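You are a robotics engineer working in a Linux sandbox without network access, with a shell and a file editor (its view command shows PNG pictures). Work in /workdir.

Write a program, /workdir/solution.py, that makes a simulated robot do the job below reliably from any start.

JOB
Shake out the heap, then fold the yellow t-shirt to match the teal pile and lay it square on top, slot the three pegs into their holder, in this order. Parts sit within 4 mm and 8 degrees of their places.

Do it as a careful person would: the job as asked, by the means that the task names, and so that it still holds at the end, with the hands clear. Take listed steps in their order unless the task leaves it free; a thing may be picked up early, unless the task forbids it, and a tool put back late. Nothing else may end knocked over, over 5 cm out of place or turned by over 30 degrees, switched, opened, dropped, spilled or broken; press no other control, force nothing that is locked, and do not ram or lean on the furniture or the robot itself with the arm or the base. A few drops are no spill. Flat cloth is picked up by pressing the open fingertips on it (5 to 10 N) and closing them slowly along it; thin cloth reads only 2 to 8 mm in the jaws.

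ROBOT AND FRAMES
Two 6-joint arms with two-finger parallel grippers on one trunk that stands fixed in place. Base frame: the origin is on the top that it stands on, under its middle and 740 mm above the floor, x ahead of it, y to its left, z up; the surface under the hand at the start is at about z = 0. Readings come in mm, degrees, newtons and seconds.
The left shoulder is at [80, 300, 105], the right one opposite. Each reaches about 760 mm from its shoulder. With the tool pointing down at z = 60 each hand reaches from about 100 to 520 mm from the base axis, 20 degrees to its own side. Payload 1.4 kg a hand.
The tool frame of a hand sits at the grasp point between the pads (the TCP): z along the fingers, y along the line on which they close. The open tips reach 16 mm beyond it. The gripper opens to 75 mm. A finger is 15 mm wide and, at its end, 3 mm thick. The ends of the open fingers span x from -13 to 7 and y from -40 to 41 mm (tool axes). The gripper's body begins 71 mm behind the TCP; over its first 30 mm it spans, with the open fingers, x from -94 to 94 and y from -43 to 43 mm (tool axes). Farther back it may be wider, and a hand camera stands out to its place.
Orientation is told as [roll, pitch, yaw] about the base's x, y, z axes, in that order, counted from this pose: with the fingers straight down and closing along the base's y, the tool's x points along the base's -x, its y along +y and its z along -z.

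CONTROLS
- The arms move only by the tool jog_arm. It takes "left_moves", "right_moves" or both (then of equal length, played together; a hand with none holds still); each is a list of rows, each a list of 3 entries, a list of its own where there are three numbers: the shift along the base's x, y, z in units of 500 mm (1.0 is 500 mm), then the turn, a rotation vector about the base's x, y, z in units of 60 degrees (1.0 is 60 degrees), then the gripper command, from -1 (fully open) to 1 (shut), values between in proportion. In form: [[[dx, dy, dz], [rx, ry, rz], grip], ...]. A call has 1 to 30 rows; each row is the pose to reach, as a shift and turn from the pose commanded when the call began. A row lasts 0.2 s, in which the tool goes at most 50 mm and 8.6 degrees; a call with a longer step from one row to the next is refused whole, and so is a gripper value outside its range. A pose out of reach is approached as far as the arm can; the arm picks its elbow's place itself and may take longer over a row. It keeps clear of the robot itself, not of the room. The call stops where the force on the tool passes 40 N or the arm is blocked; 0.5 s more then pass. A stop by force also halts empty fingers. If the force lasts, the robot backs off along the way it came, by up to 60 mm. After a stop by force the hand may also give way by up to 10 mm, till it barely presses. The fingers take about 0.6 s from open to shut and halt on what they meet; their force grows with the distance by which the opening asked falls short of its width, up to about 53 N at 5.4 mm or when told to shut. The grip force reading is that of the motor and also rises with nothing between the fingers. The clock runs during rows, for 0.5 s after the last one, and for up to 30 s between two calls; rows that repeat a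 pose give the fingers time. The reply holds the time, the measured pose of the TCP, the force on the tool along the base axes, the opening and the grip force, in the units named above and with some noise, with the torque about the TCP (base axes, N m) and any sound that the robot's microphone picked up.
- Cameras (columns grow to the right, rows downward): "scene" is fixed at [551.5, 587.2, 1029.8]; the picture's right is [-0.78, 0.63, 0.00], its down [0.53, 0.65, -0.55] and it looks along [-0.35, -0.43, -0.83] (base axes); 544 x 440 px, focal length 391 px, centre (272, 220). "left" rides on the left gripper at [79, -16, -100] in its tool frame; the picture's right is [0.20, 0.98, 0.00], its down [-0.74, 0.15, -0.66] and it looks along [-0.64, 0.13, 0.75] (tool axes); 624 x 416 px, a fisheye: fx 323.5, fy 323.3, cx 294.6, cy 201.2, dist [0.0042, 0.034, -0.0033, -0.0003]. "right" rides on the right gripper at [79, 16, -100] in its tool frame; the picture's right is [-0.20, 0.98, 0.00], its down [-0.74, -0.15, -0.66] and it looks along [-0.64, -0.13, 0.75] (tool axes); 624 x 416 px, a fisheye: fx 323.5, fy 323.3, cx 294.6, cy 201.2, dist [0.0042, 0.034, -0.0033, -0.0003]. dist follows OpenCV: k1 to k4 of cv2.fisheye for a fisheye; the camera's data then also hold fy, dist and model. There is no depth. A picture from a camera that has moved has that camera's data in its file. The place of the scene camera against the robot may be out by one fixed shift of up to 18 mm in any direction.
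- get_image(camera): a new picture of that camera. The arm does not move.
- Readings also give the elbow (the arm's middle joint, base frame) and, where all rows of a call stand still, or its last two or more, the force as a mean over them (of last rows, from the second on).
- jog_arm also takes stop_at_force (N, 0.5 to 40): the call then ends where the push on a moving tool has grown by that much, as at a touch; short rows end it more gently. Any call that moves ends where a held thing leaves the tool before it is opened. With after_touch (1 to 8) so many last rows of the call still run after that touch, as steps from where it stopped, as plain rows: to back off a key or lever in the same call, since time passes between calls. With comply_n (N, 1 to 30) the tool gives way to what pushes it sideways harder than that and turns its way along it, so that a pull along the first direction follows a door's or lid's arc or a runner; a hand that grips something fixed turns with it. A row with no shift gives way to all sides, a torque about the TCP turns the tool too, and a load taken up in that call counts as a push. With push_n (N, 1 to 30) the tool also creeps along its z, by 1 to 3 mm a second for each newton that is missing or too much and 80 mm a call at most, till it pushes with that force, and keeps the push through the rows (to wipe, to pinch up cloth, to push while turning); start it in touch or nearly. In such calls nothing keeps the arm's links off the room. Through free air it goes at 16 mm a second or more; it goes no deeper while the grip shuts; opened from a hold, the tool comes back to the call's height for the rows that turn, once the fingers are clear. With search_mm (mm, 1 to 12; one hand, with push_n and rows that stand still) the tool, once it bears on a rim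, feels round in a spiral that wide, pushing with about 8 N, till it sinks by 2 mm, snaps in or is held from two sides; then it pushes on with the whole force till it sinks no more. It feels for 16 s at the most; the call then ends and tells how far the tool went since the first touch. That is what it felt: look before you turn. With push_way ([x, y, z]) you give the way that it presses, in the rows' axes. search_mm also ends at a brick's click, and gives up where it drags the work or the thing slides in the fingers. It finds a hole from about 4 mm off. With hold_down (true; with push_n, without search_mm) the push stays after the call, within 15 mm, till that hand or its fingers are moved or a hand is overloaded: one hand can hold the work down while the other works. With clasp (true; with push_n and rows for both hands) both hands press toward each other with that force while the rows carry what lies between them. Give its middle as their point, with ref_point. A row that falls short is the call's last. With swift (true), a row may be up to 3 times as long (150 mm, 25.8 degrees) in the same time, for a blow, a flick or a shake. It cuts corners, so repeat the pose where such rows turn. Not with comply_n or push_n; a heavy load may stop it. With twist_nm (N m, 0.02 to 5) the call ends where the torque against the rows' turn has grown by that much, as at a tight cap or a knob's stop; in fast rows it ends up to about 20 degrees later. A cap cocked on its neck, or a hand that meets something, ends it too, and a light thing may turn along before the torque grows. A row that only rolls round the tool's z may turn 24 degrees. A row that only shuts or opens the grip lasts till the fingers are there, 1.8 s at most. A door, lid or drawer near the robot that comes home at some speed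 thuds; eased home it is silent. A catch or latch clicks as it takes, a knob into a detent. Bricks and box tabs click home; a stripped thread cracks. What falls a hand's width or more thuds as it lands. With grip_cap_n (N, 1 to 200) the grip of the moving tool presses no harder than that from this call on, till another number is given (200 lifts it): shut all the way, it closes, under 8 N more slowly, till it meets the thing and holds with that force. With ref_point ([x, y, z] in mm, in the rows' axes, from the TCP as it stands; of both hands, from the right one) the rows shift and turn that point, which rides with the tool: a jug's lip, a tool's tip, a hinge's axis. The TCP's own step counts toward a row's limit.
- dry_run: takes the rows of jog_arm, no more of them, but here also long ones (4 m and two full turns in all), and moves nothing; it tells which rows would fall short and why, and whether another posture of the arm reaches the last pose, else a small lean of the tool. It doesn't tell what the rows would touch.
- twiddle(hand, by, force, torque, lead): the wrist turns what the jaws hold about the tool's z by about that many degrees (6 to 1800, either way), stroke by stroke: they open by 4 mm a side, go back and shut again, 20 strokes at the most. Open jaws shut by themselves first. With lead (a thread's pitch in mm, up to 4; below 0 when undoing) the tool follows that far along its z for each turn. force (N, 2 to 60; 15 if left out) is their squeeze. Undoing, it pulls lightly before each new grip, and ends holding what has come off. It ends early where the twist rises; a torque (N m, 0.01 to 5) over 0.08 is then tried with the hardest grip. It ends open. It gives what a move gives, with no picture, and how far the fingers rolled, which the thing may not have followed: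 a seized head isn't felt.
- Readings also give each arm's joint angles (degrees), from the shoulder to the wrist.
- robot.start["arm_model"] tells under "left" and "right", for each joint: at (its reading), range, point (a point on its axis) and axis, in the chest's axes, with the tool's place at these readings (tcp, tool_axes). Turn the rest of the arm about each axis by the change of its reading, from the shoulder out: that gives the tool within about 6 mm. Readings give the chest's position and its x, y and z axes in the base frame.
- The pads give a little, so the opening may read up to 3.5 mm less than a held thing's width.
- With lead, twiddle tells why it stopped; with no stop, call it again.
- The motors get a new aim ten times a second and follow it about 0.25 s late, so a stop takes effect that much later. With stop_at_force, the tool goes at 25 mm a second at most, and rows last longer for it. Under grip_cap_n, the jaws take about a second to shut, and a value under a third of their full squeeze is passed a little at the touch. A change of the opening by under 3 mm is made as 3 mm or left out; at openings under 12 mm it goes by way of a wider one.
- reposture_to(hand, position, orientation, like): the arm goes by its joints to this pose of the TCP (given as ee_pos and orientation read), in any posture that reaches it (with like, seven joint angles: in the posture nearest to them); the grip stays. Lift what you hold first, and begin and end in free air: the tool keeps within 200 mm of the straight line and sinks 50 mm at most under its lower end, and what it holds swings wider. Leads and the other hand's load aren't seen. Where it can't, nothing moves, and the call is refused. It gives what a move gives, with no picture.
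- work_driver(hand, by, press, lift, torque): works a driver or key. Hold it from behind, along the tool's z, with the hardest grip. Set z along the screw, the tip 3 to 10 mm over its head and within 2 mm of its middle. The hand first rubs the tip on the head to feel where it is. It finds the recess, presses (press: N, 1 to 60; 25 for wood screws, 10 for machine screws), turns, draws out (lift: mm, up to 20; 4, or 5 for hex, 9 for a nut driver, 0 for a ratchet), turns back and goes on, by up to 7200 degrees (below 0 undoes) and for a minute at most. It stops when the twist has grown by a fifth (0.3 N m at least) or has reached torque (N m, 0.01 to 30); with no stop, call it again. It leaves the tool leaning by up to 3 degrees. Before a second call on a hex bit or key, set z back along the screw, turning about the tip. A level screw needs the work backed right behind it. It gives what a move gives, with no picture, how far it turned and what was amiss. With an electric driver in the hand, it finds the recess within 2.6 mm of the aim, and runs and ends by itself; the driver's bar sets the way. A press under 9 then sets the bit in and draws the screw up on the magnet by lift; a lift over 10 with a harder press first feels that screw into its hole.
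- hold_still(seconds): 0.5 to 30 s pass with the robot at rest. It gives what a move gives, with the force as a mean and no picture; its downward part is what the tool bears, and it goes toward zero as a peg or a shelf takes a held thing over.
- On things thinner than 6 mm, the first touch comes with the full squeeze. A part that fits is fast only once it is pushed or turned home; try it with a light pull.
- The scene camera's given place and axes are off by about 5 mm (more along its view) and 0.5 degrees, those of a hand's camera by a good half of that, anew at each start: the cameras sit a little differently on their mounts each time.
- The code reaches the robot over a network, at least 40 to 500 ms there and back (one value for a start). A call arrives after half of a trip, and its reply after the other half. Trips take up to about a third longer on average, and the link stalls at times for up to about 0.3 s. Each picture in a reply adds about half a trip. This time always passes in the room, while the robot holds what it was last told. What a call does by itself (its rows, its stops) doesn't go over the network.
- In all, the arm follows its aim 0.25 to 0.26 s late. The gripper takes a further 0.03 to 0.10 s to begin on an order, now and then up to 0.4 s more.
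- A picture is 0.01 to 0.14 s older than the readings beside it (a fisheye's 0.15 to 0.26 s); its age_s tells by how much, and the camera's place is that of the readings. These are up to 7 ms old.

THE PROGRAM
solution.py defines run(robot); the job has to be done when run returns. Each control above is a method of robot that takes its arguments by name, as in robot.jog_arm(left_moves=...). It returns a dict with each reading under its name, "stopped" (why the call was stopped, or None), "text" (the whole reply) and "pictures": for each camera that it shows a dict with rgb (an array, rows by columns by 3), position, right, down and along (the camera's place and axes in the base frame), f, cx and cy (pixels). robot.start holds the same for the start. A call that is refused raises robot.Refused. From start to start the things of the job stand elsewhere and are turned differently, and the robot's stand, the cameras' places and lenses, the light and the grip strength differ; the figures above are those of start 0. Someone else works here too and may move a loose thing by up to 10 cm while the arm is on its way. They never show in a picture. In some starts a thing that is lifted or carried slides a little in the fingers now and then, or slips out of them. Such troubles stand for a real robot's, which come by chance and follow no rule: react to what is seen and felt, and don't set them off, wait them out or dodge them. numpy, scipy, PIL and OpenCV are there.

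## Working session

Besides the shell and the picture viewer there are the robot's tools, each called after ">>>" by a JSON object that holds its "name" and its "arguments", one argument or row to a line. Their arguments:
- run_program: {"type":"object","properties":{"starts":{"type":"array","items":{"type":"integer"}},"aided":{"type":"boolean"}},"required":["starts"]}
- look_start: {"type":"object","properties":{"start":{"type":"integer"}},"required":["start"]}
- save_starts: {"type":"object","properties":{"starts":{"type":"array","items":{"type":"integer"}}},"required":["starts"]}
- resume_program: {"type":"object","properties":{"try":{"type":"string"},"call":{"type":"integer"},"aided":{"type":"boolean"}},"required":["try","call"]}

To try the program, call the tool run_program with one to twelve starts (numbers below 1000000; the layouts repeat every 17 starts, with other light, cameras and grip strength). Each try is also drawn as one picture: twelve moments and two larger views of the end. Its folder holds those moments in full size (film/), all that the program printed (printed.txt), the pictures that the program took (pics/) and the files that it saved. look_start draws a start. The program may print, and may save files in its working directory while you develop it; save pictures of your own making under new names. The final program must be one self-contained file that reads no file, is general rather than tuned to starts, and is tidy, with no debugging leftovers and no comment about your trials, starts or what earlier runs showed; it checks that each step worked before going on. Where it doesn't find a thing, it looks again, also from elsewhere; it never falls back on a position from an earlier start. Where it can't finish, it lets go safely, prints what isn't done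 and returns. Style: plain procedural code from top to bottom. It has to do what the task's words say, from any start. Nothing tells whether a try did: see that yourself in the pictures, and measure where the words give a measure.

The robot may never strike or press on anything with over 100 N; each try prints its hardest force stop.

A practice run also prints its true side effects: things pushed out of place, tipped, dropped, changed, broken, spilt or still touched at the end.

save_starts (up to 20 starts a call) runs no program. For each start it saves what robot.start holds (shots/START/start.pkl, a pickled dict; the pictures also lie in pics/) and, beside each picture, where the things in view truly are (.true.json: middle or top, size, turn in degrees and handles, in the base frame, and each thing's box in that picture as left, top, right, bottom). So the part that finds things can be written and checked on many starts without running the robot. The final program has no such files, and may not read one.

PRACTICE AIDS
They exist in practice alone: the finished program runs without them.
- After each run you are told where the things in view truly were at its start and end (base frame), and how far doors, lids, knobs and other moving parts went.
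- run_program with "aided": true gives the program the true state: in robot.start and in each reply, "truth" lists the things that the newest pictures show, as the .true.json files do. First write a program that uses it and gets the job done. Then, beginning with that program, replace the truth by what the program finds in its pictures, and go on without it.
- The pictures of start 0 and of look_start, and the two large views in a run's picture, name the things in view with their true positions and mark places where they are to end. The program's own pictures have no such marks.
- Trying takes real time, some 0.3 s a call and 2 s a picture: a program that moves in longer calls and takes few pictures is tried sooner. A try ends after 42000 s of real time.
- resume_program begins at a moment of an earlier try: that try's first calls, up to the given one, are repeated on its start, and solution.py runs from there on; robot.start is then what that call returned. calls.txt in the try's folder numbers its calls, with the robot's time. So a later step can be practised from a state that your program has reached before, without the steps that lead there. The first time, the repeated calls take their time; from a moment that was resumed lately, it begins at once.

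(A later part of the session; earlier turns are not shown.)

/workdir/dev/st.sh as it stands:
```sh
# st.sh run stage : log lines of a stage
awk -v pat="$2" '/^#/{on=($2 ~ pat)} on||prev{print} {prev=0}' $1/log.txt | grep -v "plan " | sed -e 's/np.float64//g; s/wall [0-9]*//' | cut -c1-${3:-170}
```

View /tmp/a.png

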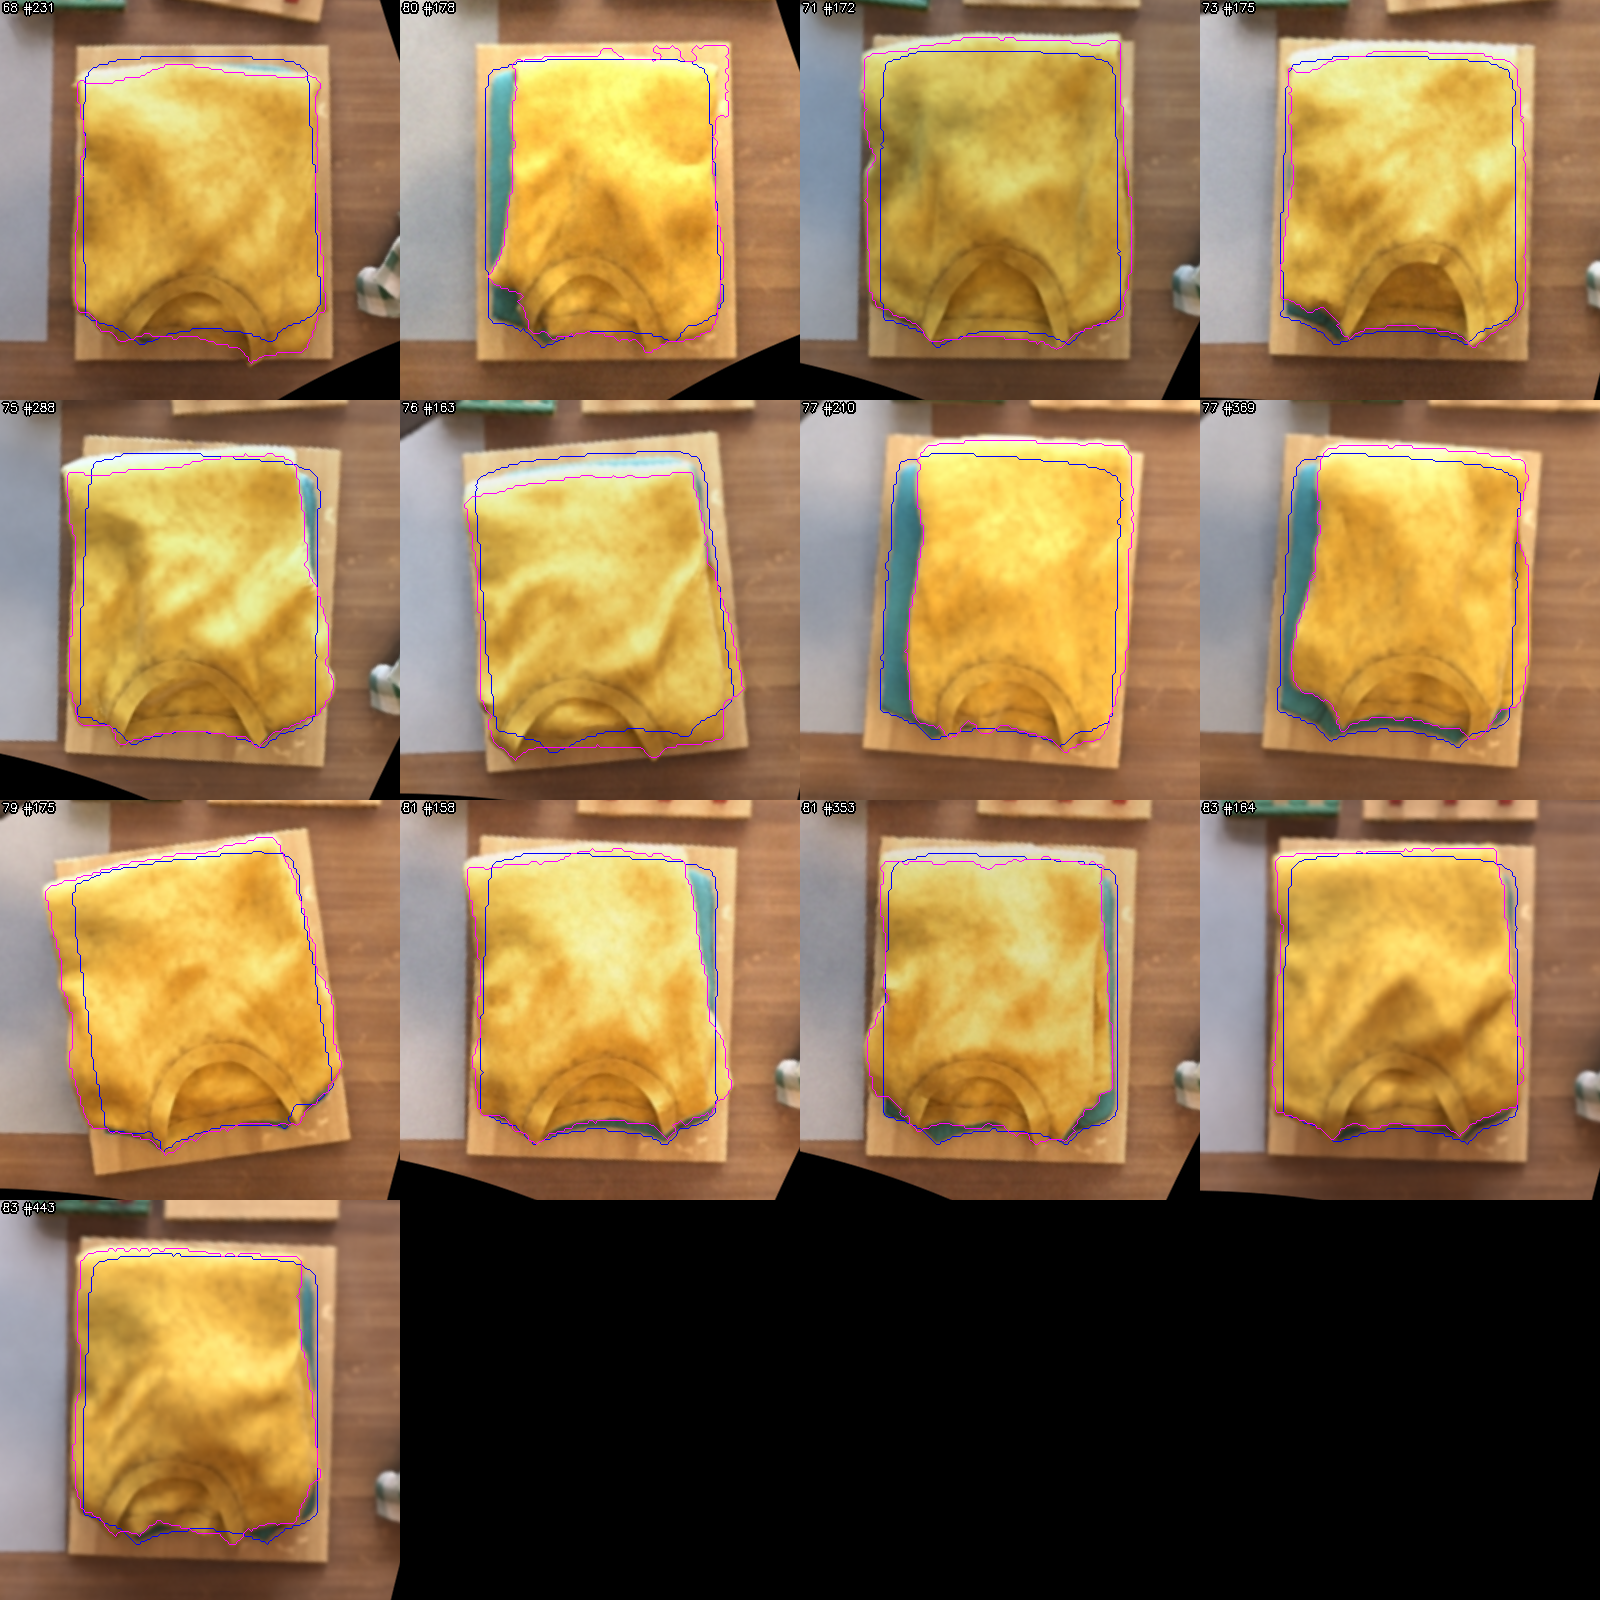

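View /tmp/b.png

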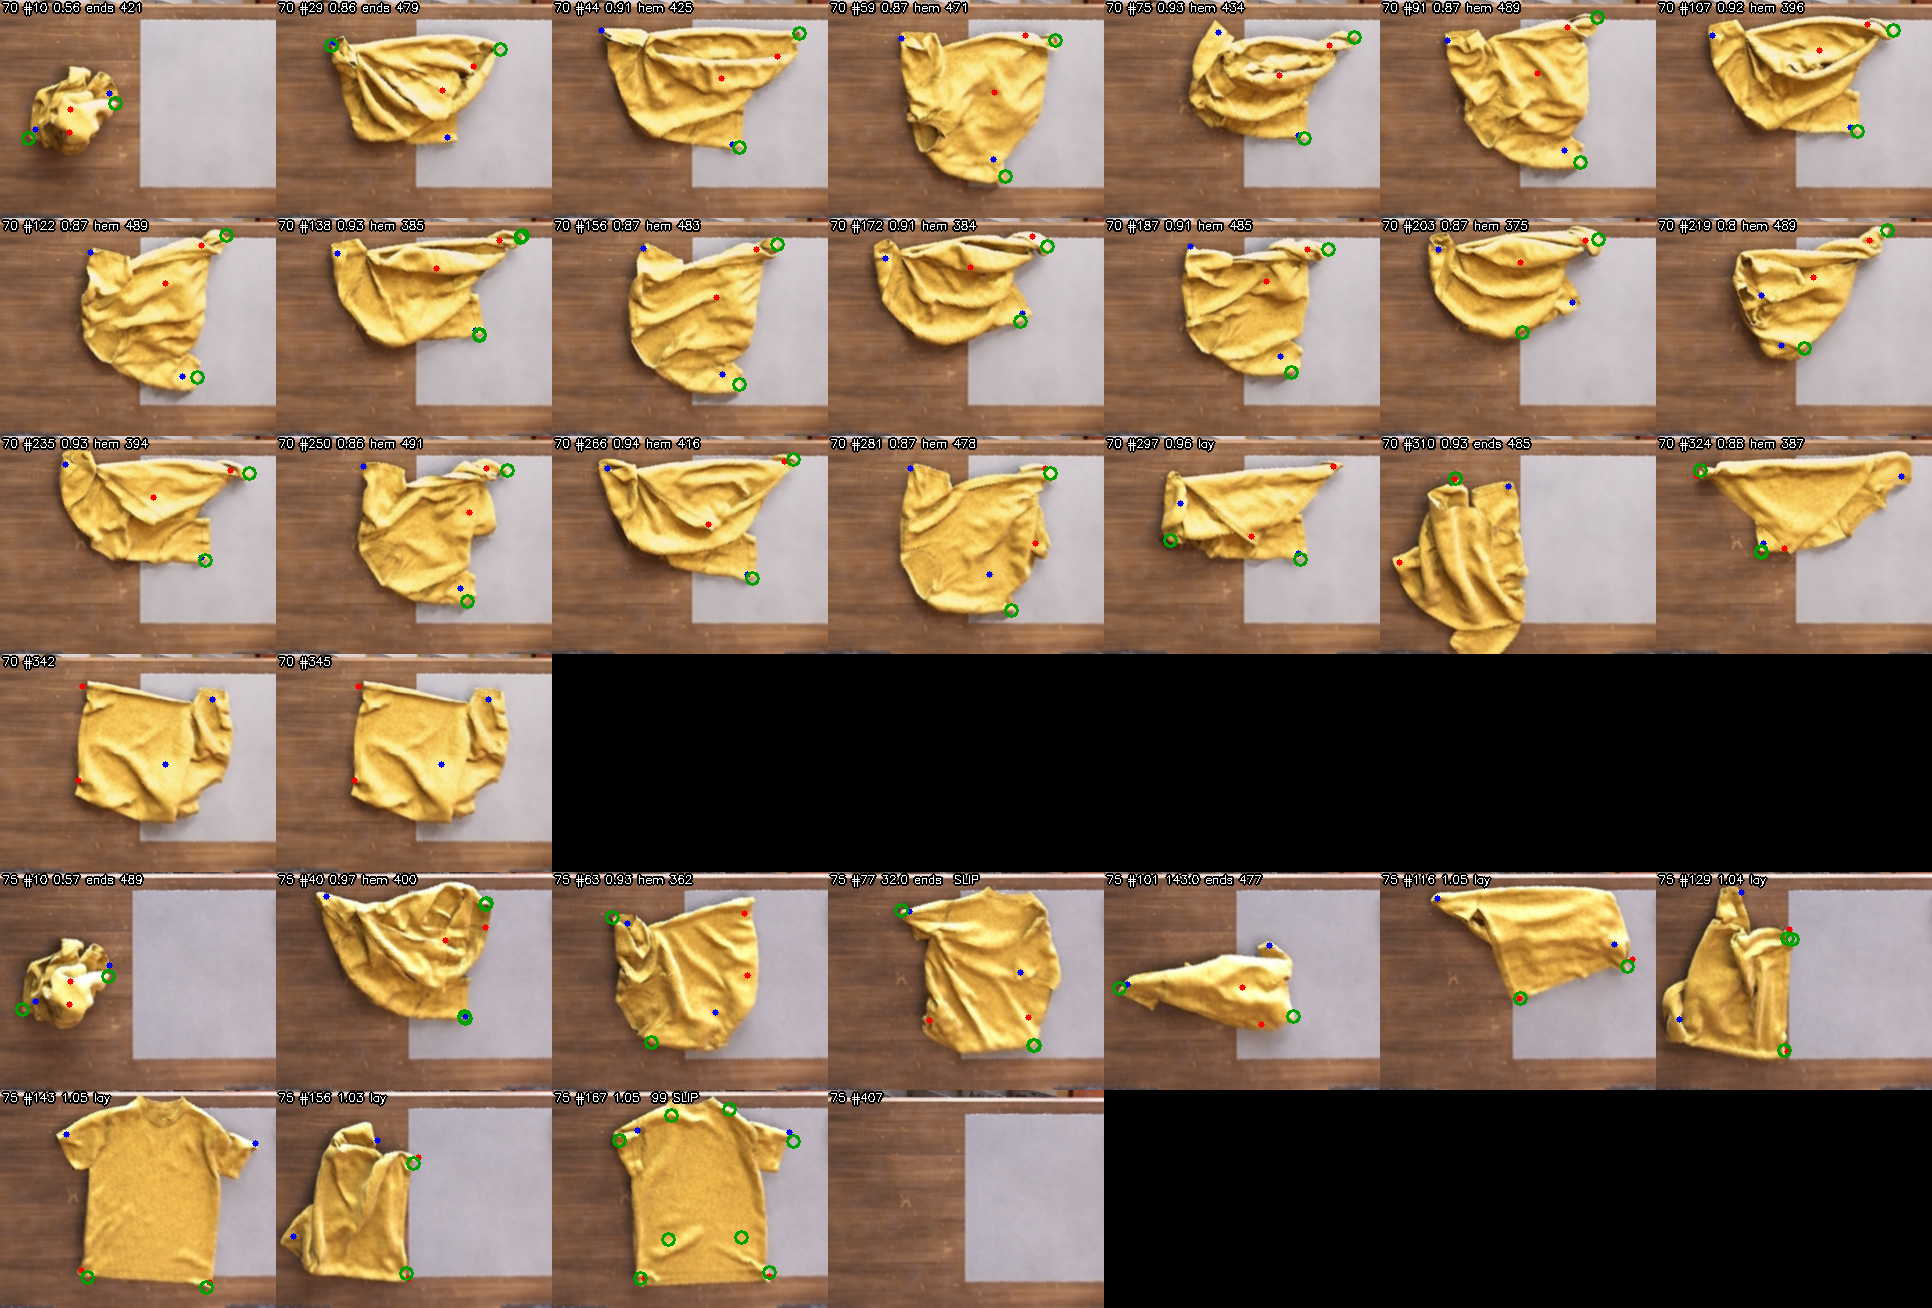

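View /tmp/c.png

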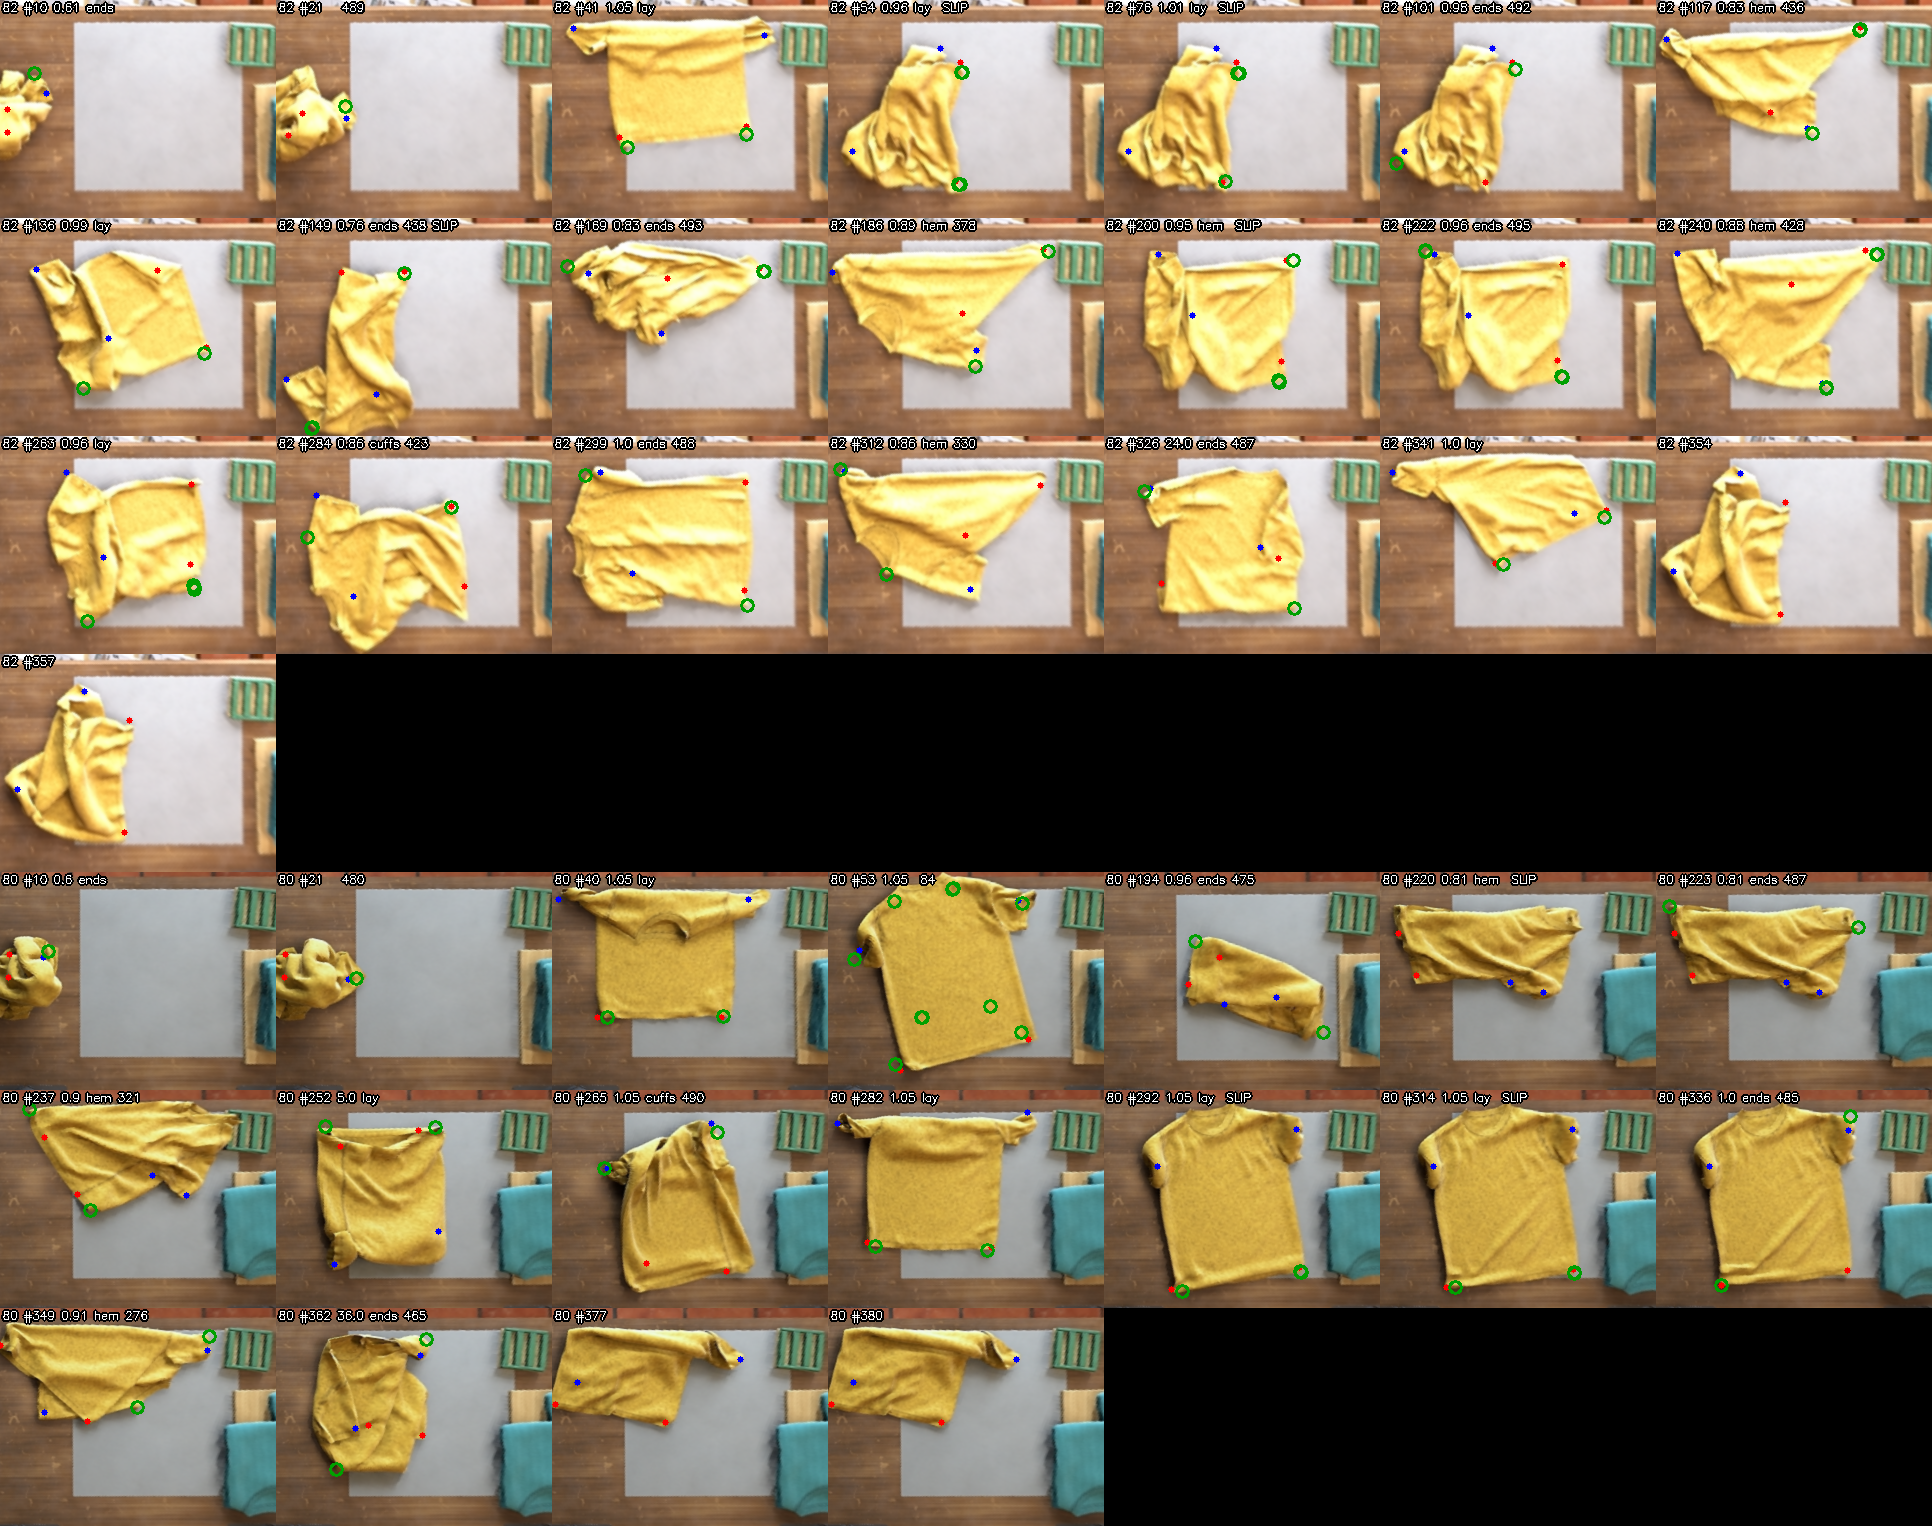

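```bash
cd /workdir; echo 82; awk '/TRUTH #54 /{p=1} /TRUTH #76 /{p=0} p' runs/038_start82/log.txt | grep -v TRUTH | sed 's/do_shirt.fold_and_stack.shake_out//; s/wall [0-9]*//' | cut -c1-190 | head -62
```

```text
82
  hem [301.  30.] 88.0 89.1 width 316.0 length 277.0
  fit 0.96
  WAY lay
  room 0.1 [58.]
  fly [1, 520, -28, 641, -20]
#55  t 96.4   
    left [422.   30.3  61.4] err [-3. -2.  1.] [4.3, -25.1, -4.8] F [0.7, 0.4, 0.9] w 38.6
    right [157.3  34.8  59.4] err [-1. -0. -0.] [8.2, -14.5, -6.6] F [-0.7, -0.2, 0.8] w 39.7
  refine left [436.  28.] guess [0. 0.] shift [ 22. -20.] agreed 0.96
    snap 0
  refine right [167.  32.] guess [0. 0.] shift [25.  5.] agreed 0.9
    snap 4
  room 0.6 [59.]
#58  t 98.7   
    left [440.3  18.9  59.3] err [ 2.  2. -2.] [2.7, -38.5, -14.0] F [2.9, -2.5, -0.2] w 38.6
    right [179.3  44.1  61.6] err [-1.  1.  0.] [8.8, -25.7, -3.6] F [0.9, 0.7, 0.8] w 39.7
  refine left [436.  28.] guess [ 22. -20.] shift [ 35. -25.] agreed 0.95
    snap 1
  refine right [167.  36.] guess [25.  5.] shift [30.  8.] agreed 0.9
    snap -1
  room 0.4 [55.]
#61  t 100.7   
    left [466.3   8.9  20.3] err [ 0. -1. 10.] [5.1, -48.8, -21.6] F [-8.3, 3.6, 17.2] w 38.3
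    right [197.6  47.5  10.9] err [-0. -0.  2.] [9.9, -28.0, -2.5] F [-1.9, 2.2, 7.0] w 39.7
#62  t 103.4   
    left [469.8  12.1  19.8] err [ -2. -15.   1.] [0.5, -49.4, -19.8] F [-4.9, -4.8, 8.3] w 0.0
    right [201.5  68.6  10.5] err [5. 2. 2.] [10.3, -29.6, -2.6] F [-1.1, -4.2, 10.1] w 2.3
MISS ['left']
#63  t 105.6   
    left [471.8   1.5  72.2] err [ 2. 15. -8.] [5.4, -49.4, -22.4] F [0.8, 1.3, -2.5] w 15.9
  room 0.3 [45.]
#64  t 106.9   
    left [446.4  17.   63.7] err [-1.  0. -0.] [6.3, -49.2, -17.4] F [2.7, -3.3, -0.5] w 46.1
  refine left [436.  29.] guess [ 35. -25.] shift [ 50. -25.] agreed 0.94
    snap -1
  room 0.3 [45.]
#66  t 108.6   
    left [480.   13.4  21.6] err [-1.  1. 10.] [6.3, -51.0, -20.6] F [-9.3, 4.3, 17.8] w 45.8
#67  t 112.0   
    left [485.8  20.   20.7] err [ -1. -15.   1.] [0.9, -52.4, -18.2] F [-3.9, -5.2, 7.7] w 0.0
MISS ['left']
#68  t 114.1   
    left [487.    8.7  73. ] err [ 2. 15. -8.] [6.1, -51.9, -21.3] F [0.6, 0.7, -3.1] w 15.9
  room 0.3 [47.]
#69  t 115.6   
    left [460.   21.4  65.1] err [0. 1. 1.] [5.5, -50.8, -19.7] F [2.8, -1.2, -0.3] w 53.1
  refine left [436.  28.] guess [ 50. -25.] shift [ 50. -28.] agreed 0.94
    snap -1
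#71  t 117.2   
    left [479.2  13.2  21.5] err [-1.  0. 10.] [6.0, -51.9, -20.0] F [-10.6, 5.2, 20.4] w 52.5
#72  t 121.2   
    left [485.9  21.9  20.4] err [ -0. -17.   1.] [-0.1, -53.0, -17.2] F [-5.3, -3.6, 9.1] w 0.0
MISS ['left']
#73  t 123.3   
    left [487.3  11.6  72.7] err [ 2. 16. -8.] [5.2, -52.5, -20.2] F [0.0, 0.4, -1.6] w 15.9
SETBACK Setback('the fingers do not get hold of the cloth')
#74  t 125.4   
    left [486.8  12.7 133. ] err [-0.  1. -1.] [4.2, -53.2, -20.1] F [1.1, 0.0, -1.0] w 46.1
    right [198.6  68.4  65.4] err [-3. -0. -7.] [10.2, -28.8, -2.4] F [-1.4, -1.3, -1.2] w 32.5
  fly [-40, -28, 390, -20, 532]
#75  t 128.4   
    left [143.7 537.3 152.1] err [-2.  2.  2.] [0.1, -13.9, 69.5] F [0.9, 2.6, 0.7] w 46.1
```

```bash
cd /workdir; echo 80; awk '/TRUTH #223 /{p=1} /TRUTH #237 /{p=0} p' runs/038_start80/log.txt | grep -v "TRUTH #" | sed 's/do_shirt.fold_and_stack.shake_out//; s/wall [0-9]*//' | cut -c1-220 | head -50; grep -E "TRUTH pile" runs/038_start80/log.txt | uniq -c; grep -E "^#" runs/038_start80/log.txt | grep -i -E "force|blocked" | cut -c1-230
```

```text
80
  TRUTH pile [275.0, -266.0, 37.0] 94.0
  hem [326.  92.] -8.0 -5.8 width 353.0 length 217.0
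  fit 0.81
  WAY ends
  room 0.0 [362.]
  fly [-39, -27, -27, -19, -19]
#224  t 382.7   
    left [523.7 317.6  60. ] err [1. 3. 1.] [-5.6, -12.8, -4.1] F [-6.8, -0.5, -2.7] w 41.3
    right [ 475.  -135.1   57.2] err [-1. -3. -0.] [6.3, -1.7, -6.8] F [-5.7, -2.0, -2.4] w 40.9
  refine left [528. 318.] guess [0. 0.] shift [-5.  0.] agreed 0.97
    snap -1
  refine right [ 476. -136.] guess [0. 0.] shift [8. 8.] agreed 0.85
  room 0.0 [354.]
#227  t 384.5   
    left [522.6 311.7   7.5] err [ 0. -1.  2.] [-5.9, -11.7, -5.2] F [-2.5, 0.5, 1.9] w 41.3
    right [ 485.4 -123.4    7.7] err [ 1. -1.  3.] [6.3, -3.4, -6.3] F [0.5, -0.3, 0.8] w 40.9
#228  t 387.1   
    left [521.1 295.8  -3.1] err [ 1.  4. -8.] [-5.1, -11.9, -5.9] F [3.7, 3.3, 9.6] w 2.8
    right [ 485.5 -106.5   -1.8] err [-2. -3. -7.] [6.2, -3.3, -6.4] F [-4.5, -3.9, 10.0] w 1.8
#229  t 390.5   
    left [378.  295.6 422.6] err [-2. -7. -7.] [-4.3, -61.7, 2.9] F [-0.1, -0.1, -2.2] w 2.8
    right [380.6 -98.4 422.8] err [ 1.  3. -7.] [14.1, -64.7, -5.7] F [-1.7, -1.4, -3.6] w 1.8
#230  t 391.6   
    left [381.  323.7 429.7] err [ 1.  1. -0.] [-1.5, -63.1, 2.5] F [0.6, -0.6, 3.0] w 2.8
    right [ 381.5 -120.2  430.8] err [2. 1. 1.] [12.1, -65.7, -5.5] F [-1.5, 0.7, -2.6] w 1.8
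span 443.882689205333 tension 0.6578781432060374 excess 0.08704515135625002
#231  t 392.7   
    left [380.8 343.9 432.7] err [ 1. -4.  3.] [0.3, -63.4, 0.0] F [0.7, -1.9, 2.1] w 2.8
    right [ 380.5 -143.3  429.7] err [ 1.  3. -0.] [11.8, -63.5, -5.4] F [0.8, 3.8, 0.3] w 1.8
span 487.2332693925151 tension 2.84444457406369 excess 3.411755057765191
#232  t 394.8   
    left [380.3 338.2 428.7] err [ 0.  0. -1.] [1.2, -62.7, 0.8] F [0.1, -1.2, -1.9] w 2.8
    right [ 382.  -137.6  431. ] err [ 2. -1.  1.] [9.1, -64.3, -3.4] F [-0.9, 0.3, -4.7] w 1.8
#233  t 396.6   
    left [221.9 339.1 361.8] err [-0.  1.  2.] [10.5, -57.8, -3.1] F [0.1, -0.6, 0.8] w 2.8
    right [ 221.5 -135.5  359.4] err [-0.  1. -1.] [23.9, -48.8, -4.9] F [-0.1, 1.2, 1.8] w 1.8
#234  t 400.4   
    left [527.8 339.1  16.9] err [-2.  1.  1.] [0.9, -9.6, -0.1] F [-7.1, -0.7, -1.4] w 2.8
    right [ 523.  -137.6   15.4] err [-7. -1. -1.] [1.6, -12.0, -0.2] F [-7.5, -0.8, -2.6] w 1.8
#235  t 403.1   
    left [536.8 369.7  75.6] err [ 1.  2. -1.] [2.3, -15.8, 0.2] F [-4.5, -1.5, -1.9] w 26.6
    right [ 535.3 -169.    73.6] err [ 5. -3. -2.] [1.5, -16.0, -0.4] F [6.8, 2.7, 1.8] w 25.9
  SHAKEN ends 487
  fly [-40, -28, -28, -20, -20]
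#236  t 405.7   
    left [142.8 533.9 147.5] err [-3. -1. -2.] [0.4, -14.4, 70.0] F [0.6, 1.6, 1.5] w 26.6
    right [ 145.4 -533.9  149.5] err [-0.  1. -1.] [-0.3, -12.8, -69.7] F [0.7, 0.3, 0.1] w 25.9
     14   TRUTH pile [280.0, -321.0, 39.0] 92.0
      7   TRUTH pile [275.0, -266.0, 37.0] 94.0
      1   TRUTH pile [240.0, -272.0, 35.0] 93.0
      5   TRUTH pile [230.0, -271.0, 34.0] 93.0
#198 do_shirt.fold_and_stack.shake_out t 333.8 wall 4346 stopped in row 3 (right hand): the force on the tool passed its limit at 40 N (the readings are from after the stop); the commanded pose is now the measured one 
#309 do_shirt.fold_and_stack.shake_out t 543.8 wall 7436 stopped in row 3 (right hand): the force on the tool passed its limit at 40 N (the readings are from after the stop); the commanded pose is now the measured one 
#321 do_shirt.fold_and_stack.shake_out t 564.7 wall 7630 stopped in row 3 (right hand): the force on the tool passed its limit at 40 N (the readings are from after the stop); the commanded pose is now the measured one 
#326 do_shirt.fold_and_stack.shake_out t 572.4 wall 7751 stopped in row 3 (right hand): the force on the tool passed its limit at 40 N (the readings are from after the stop); the commanded pose is now the measured one 
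#331 do_shirt.fold_and_stack.shake_out t 580.9 wall 7900 stopped in row 3 (right hand): the force on the tool passed its limit at 40 N (the readings are from after the stop); the commanded pose is now the measured one 
```

```bash
cd /workdir; awk '/TRUTH #194 /{p=1} /^#203/{p=0} p' runs/038_start80/log.txt | grep -v "TRUTH #" | sed 's/do_shirt.fold_and_stack.shake_out//; s/wall [0-9]*//' | cut -c1-150; awk '/TRUTH #292 /{p=1} /^#300/{p=0} p' runs/038_start80/log.txt | grep -v "TRUTH #" | sed 's/do_shirt.fold_and_stack.shake_out//; s/wall [0-9]*//' | cut -c1-150;  awk '/^#305/{p=1} /^#312/{p=0} p' runs/038_start80/log.txt | grep -v "TRUTH #" | sed 's/do_shirt.fold_and_stack.shake_out//; s/wall [0-9]*//' | cut -c1-150; grep -n "TRUTH pile" -B1 runs/038_start80/log.txt | grep -o -E "TRUTH #[0-9]+|pile .*" | paste - - | uniq -f2
```

```text
  TRUTH pile [280.0, -321.0, 39.0] 92.0
  hem [401. -34.] 160.0 157.7 width 335.0 length 170.0
  fit 0.96
  WAY ends
  room 0.1 [252.]
  fly [-40, -28, -28, -20, -20]
#195  t 331.6   
    left [444.  128.6  58.5] err [2. 1. 1.] [-5.2, -3.6, -34.5] F [-0.6, 1.1, 0.1] w 41.3
    right [ 242.5 -179.7   62.3] err [2. 0. 1.] [6.4, 26.2, -26.8] F [0.4, 0.2, 0.8] w 40.9
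  refine left [444. 130.] guess [0. 0.] shift [2. 0.] agreed 0.98
    snap 0
  refine right [ 226. -176.] guess [0. 0.] shift [2. 8.] agreed 0.9
    snap 0
  room 0.1 [240.]
#198  t 333.8  stopped in row 3 (right hand): the force on the tool passed its limit at 40 N (the readings are from after the stop); the commanded pos
    left [442.1 125.6   5.3] err [-1.  1.  1.] [-5.5, -2.1, -34.9] F [0.8, 0.6, -0.3] w 41.3
    right [ 229.9 -165.6   15.5] err [-4. -1.  8.] [5.8, 23.1, -26.9] F [0.1, -0.4, 3.1] w 40.9
#199  t 336.5   
    left [431.2 112.6  -2.1] err [ 1.  4. -5.] [-4.7, -2.2, -35.2] F [4.6, -0.2, 9.4] w 2.4
    right [ 233.3 -154.6   12.8] err [-7. -7. -1.] [2.5, 23.7, -28.5] F [-3.3, -3.9, 7.1] w 0.0
MISS ['right']
#200  t 338.8   
    right [ 226.1 -168.1   69.3] err [ 8.  8. -4.] [6.1, 22.9, -26.7] F [2.6, 1.3, 0.3] w 16.1
  room 0.1 [225.]
#201  t 340.1   
    right [ 243.5 -170.9   62.2] err [-1. -2.  1.] [6.0, 24.4, -28.0] F [-3.2, -0.1, -0.8] w 47.9
  refine right [ 226. -176.] guess [2. 8.] shift [2. 8.] agreed 0.95
    snap -1
  TRUTH pile [275.0, -266.0, 37.0] 94.0
  hem [149.  24.] 8.0 9.2 width 323.0 length 437.0
  fit 1.05
  fly [-40, -28, -28, -20, -20]
#293  t 521.6   
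    left [491.6  88.9 110.7] err [-1.  1. -7.] [-9.3, 31.5, 74.0] F [-6.3, 0.7, -1.3] w 74.9
#294  t 522.4   
    left [491.6  89.1 110.5] err [-0.  0. -0.] [-9.2, 31.5, 74.1] F [-4.5, -0.6, -1.1] w 74.9
  neckline 1.61 full True
  WAY lay
  room 0.7 [84.]
  fly [-40, -28, -28, -20, -20]
#296  t 526.2   
    left [129.9 148.4  67.5] err [-1. -1.  6.] [8.2, 23.7, -75.6] F [-0.9, 3.0, -0.9] w 38.8
    right [ 201.7 -138.9   59.6] err [-1. -2. -3.] [6.0, 38.9, -18.8] F [0.6, 0.1, 0.5] w 38.8
  refine left [126. 161.] guess [0. 0.] shift [-5.  0.] agreed 0.97
    snap 0
  refine right [ 173. -123.] guess [0. 0.] shift [0. 5.] agreed 0.98
    snap 1
  room 0.7 [83.]
#299  t 528.0   
    left [125.2 162.7   9.2] err [-1.  1.  1.] [8.3, 24.3, -76.5] F [0.3, 0.3, 0.9] w 38.8
    right [ 182.7 -122.8   23.1] err [-5. -0. 14.] [1.9, 41.2, -25.1] F [6.0, 3.2, 28.3] w 37.8
#305  t 538.8   
    right [ 201.2 -102.1   13.3] err [ 5. -0. -7.] [4.7, 39.3, -21.3] F [-1.2, -0.6, 2.6] w 0.0
MISS ['right']
#306  t 540.9   
    right [ 179.9 -112.8   71. ] err [ 1.  2. -3.] [5.2, 39.1, -20.8] F [0.9, 0.2, -1.7] w 16.1
  room 0.6 [88.]
#307  t 542.2   
    right [ 211.6 -127.6   63.4] err [-0.  1.  1.] [5.5, 38.9, -22.1] F [-3.4, -0.9, -0.1] w 52.8
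  refine right [ 174. -122.] guess [0. 8.] shift [-2.  8.] agreed 0.98
    snap 1
#309  t 543.8  stopped in row 3 (right hand): the force on the tool passed its limit at 40 N (the readings are from after the stop); the commanded pos
    right [ 194.7 -123.4   31.6] err [-0. -4. 22.] [5.2, 38.9, -21.3] F [-0.3, -0.4, -0.7] w 52.8
#310  t 547.6   
    right [ 206.  -100.2   18.4] err [  0.  -1. -12.] [5.1, 38.7, -20.9] F [-0.3, -0.7, 1.0] w 0.0
MISS ['right']
#311  t 550.0   
    right [ 184.3 -112.4   79. ] err [1. 1. 0.] [5.4, 38.4, -21.0] F [0.5, -0.4, -2.7] w 16.1
SETBACK Setback('the fingers do not get hold of the cloth')
TRUTH #2	pile [280.0, -321.0, 39.0] 92.0
TRUTH #220	pile [275.0, -266.0, 37.0] 94.0
TRUTH #314	pile [240.0, -272.0, 35.0] 93.0
TRUTH #336	pile [230.0, -271.0, 34.0] 93.0
```

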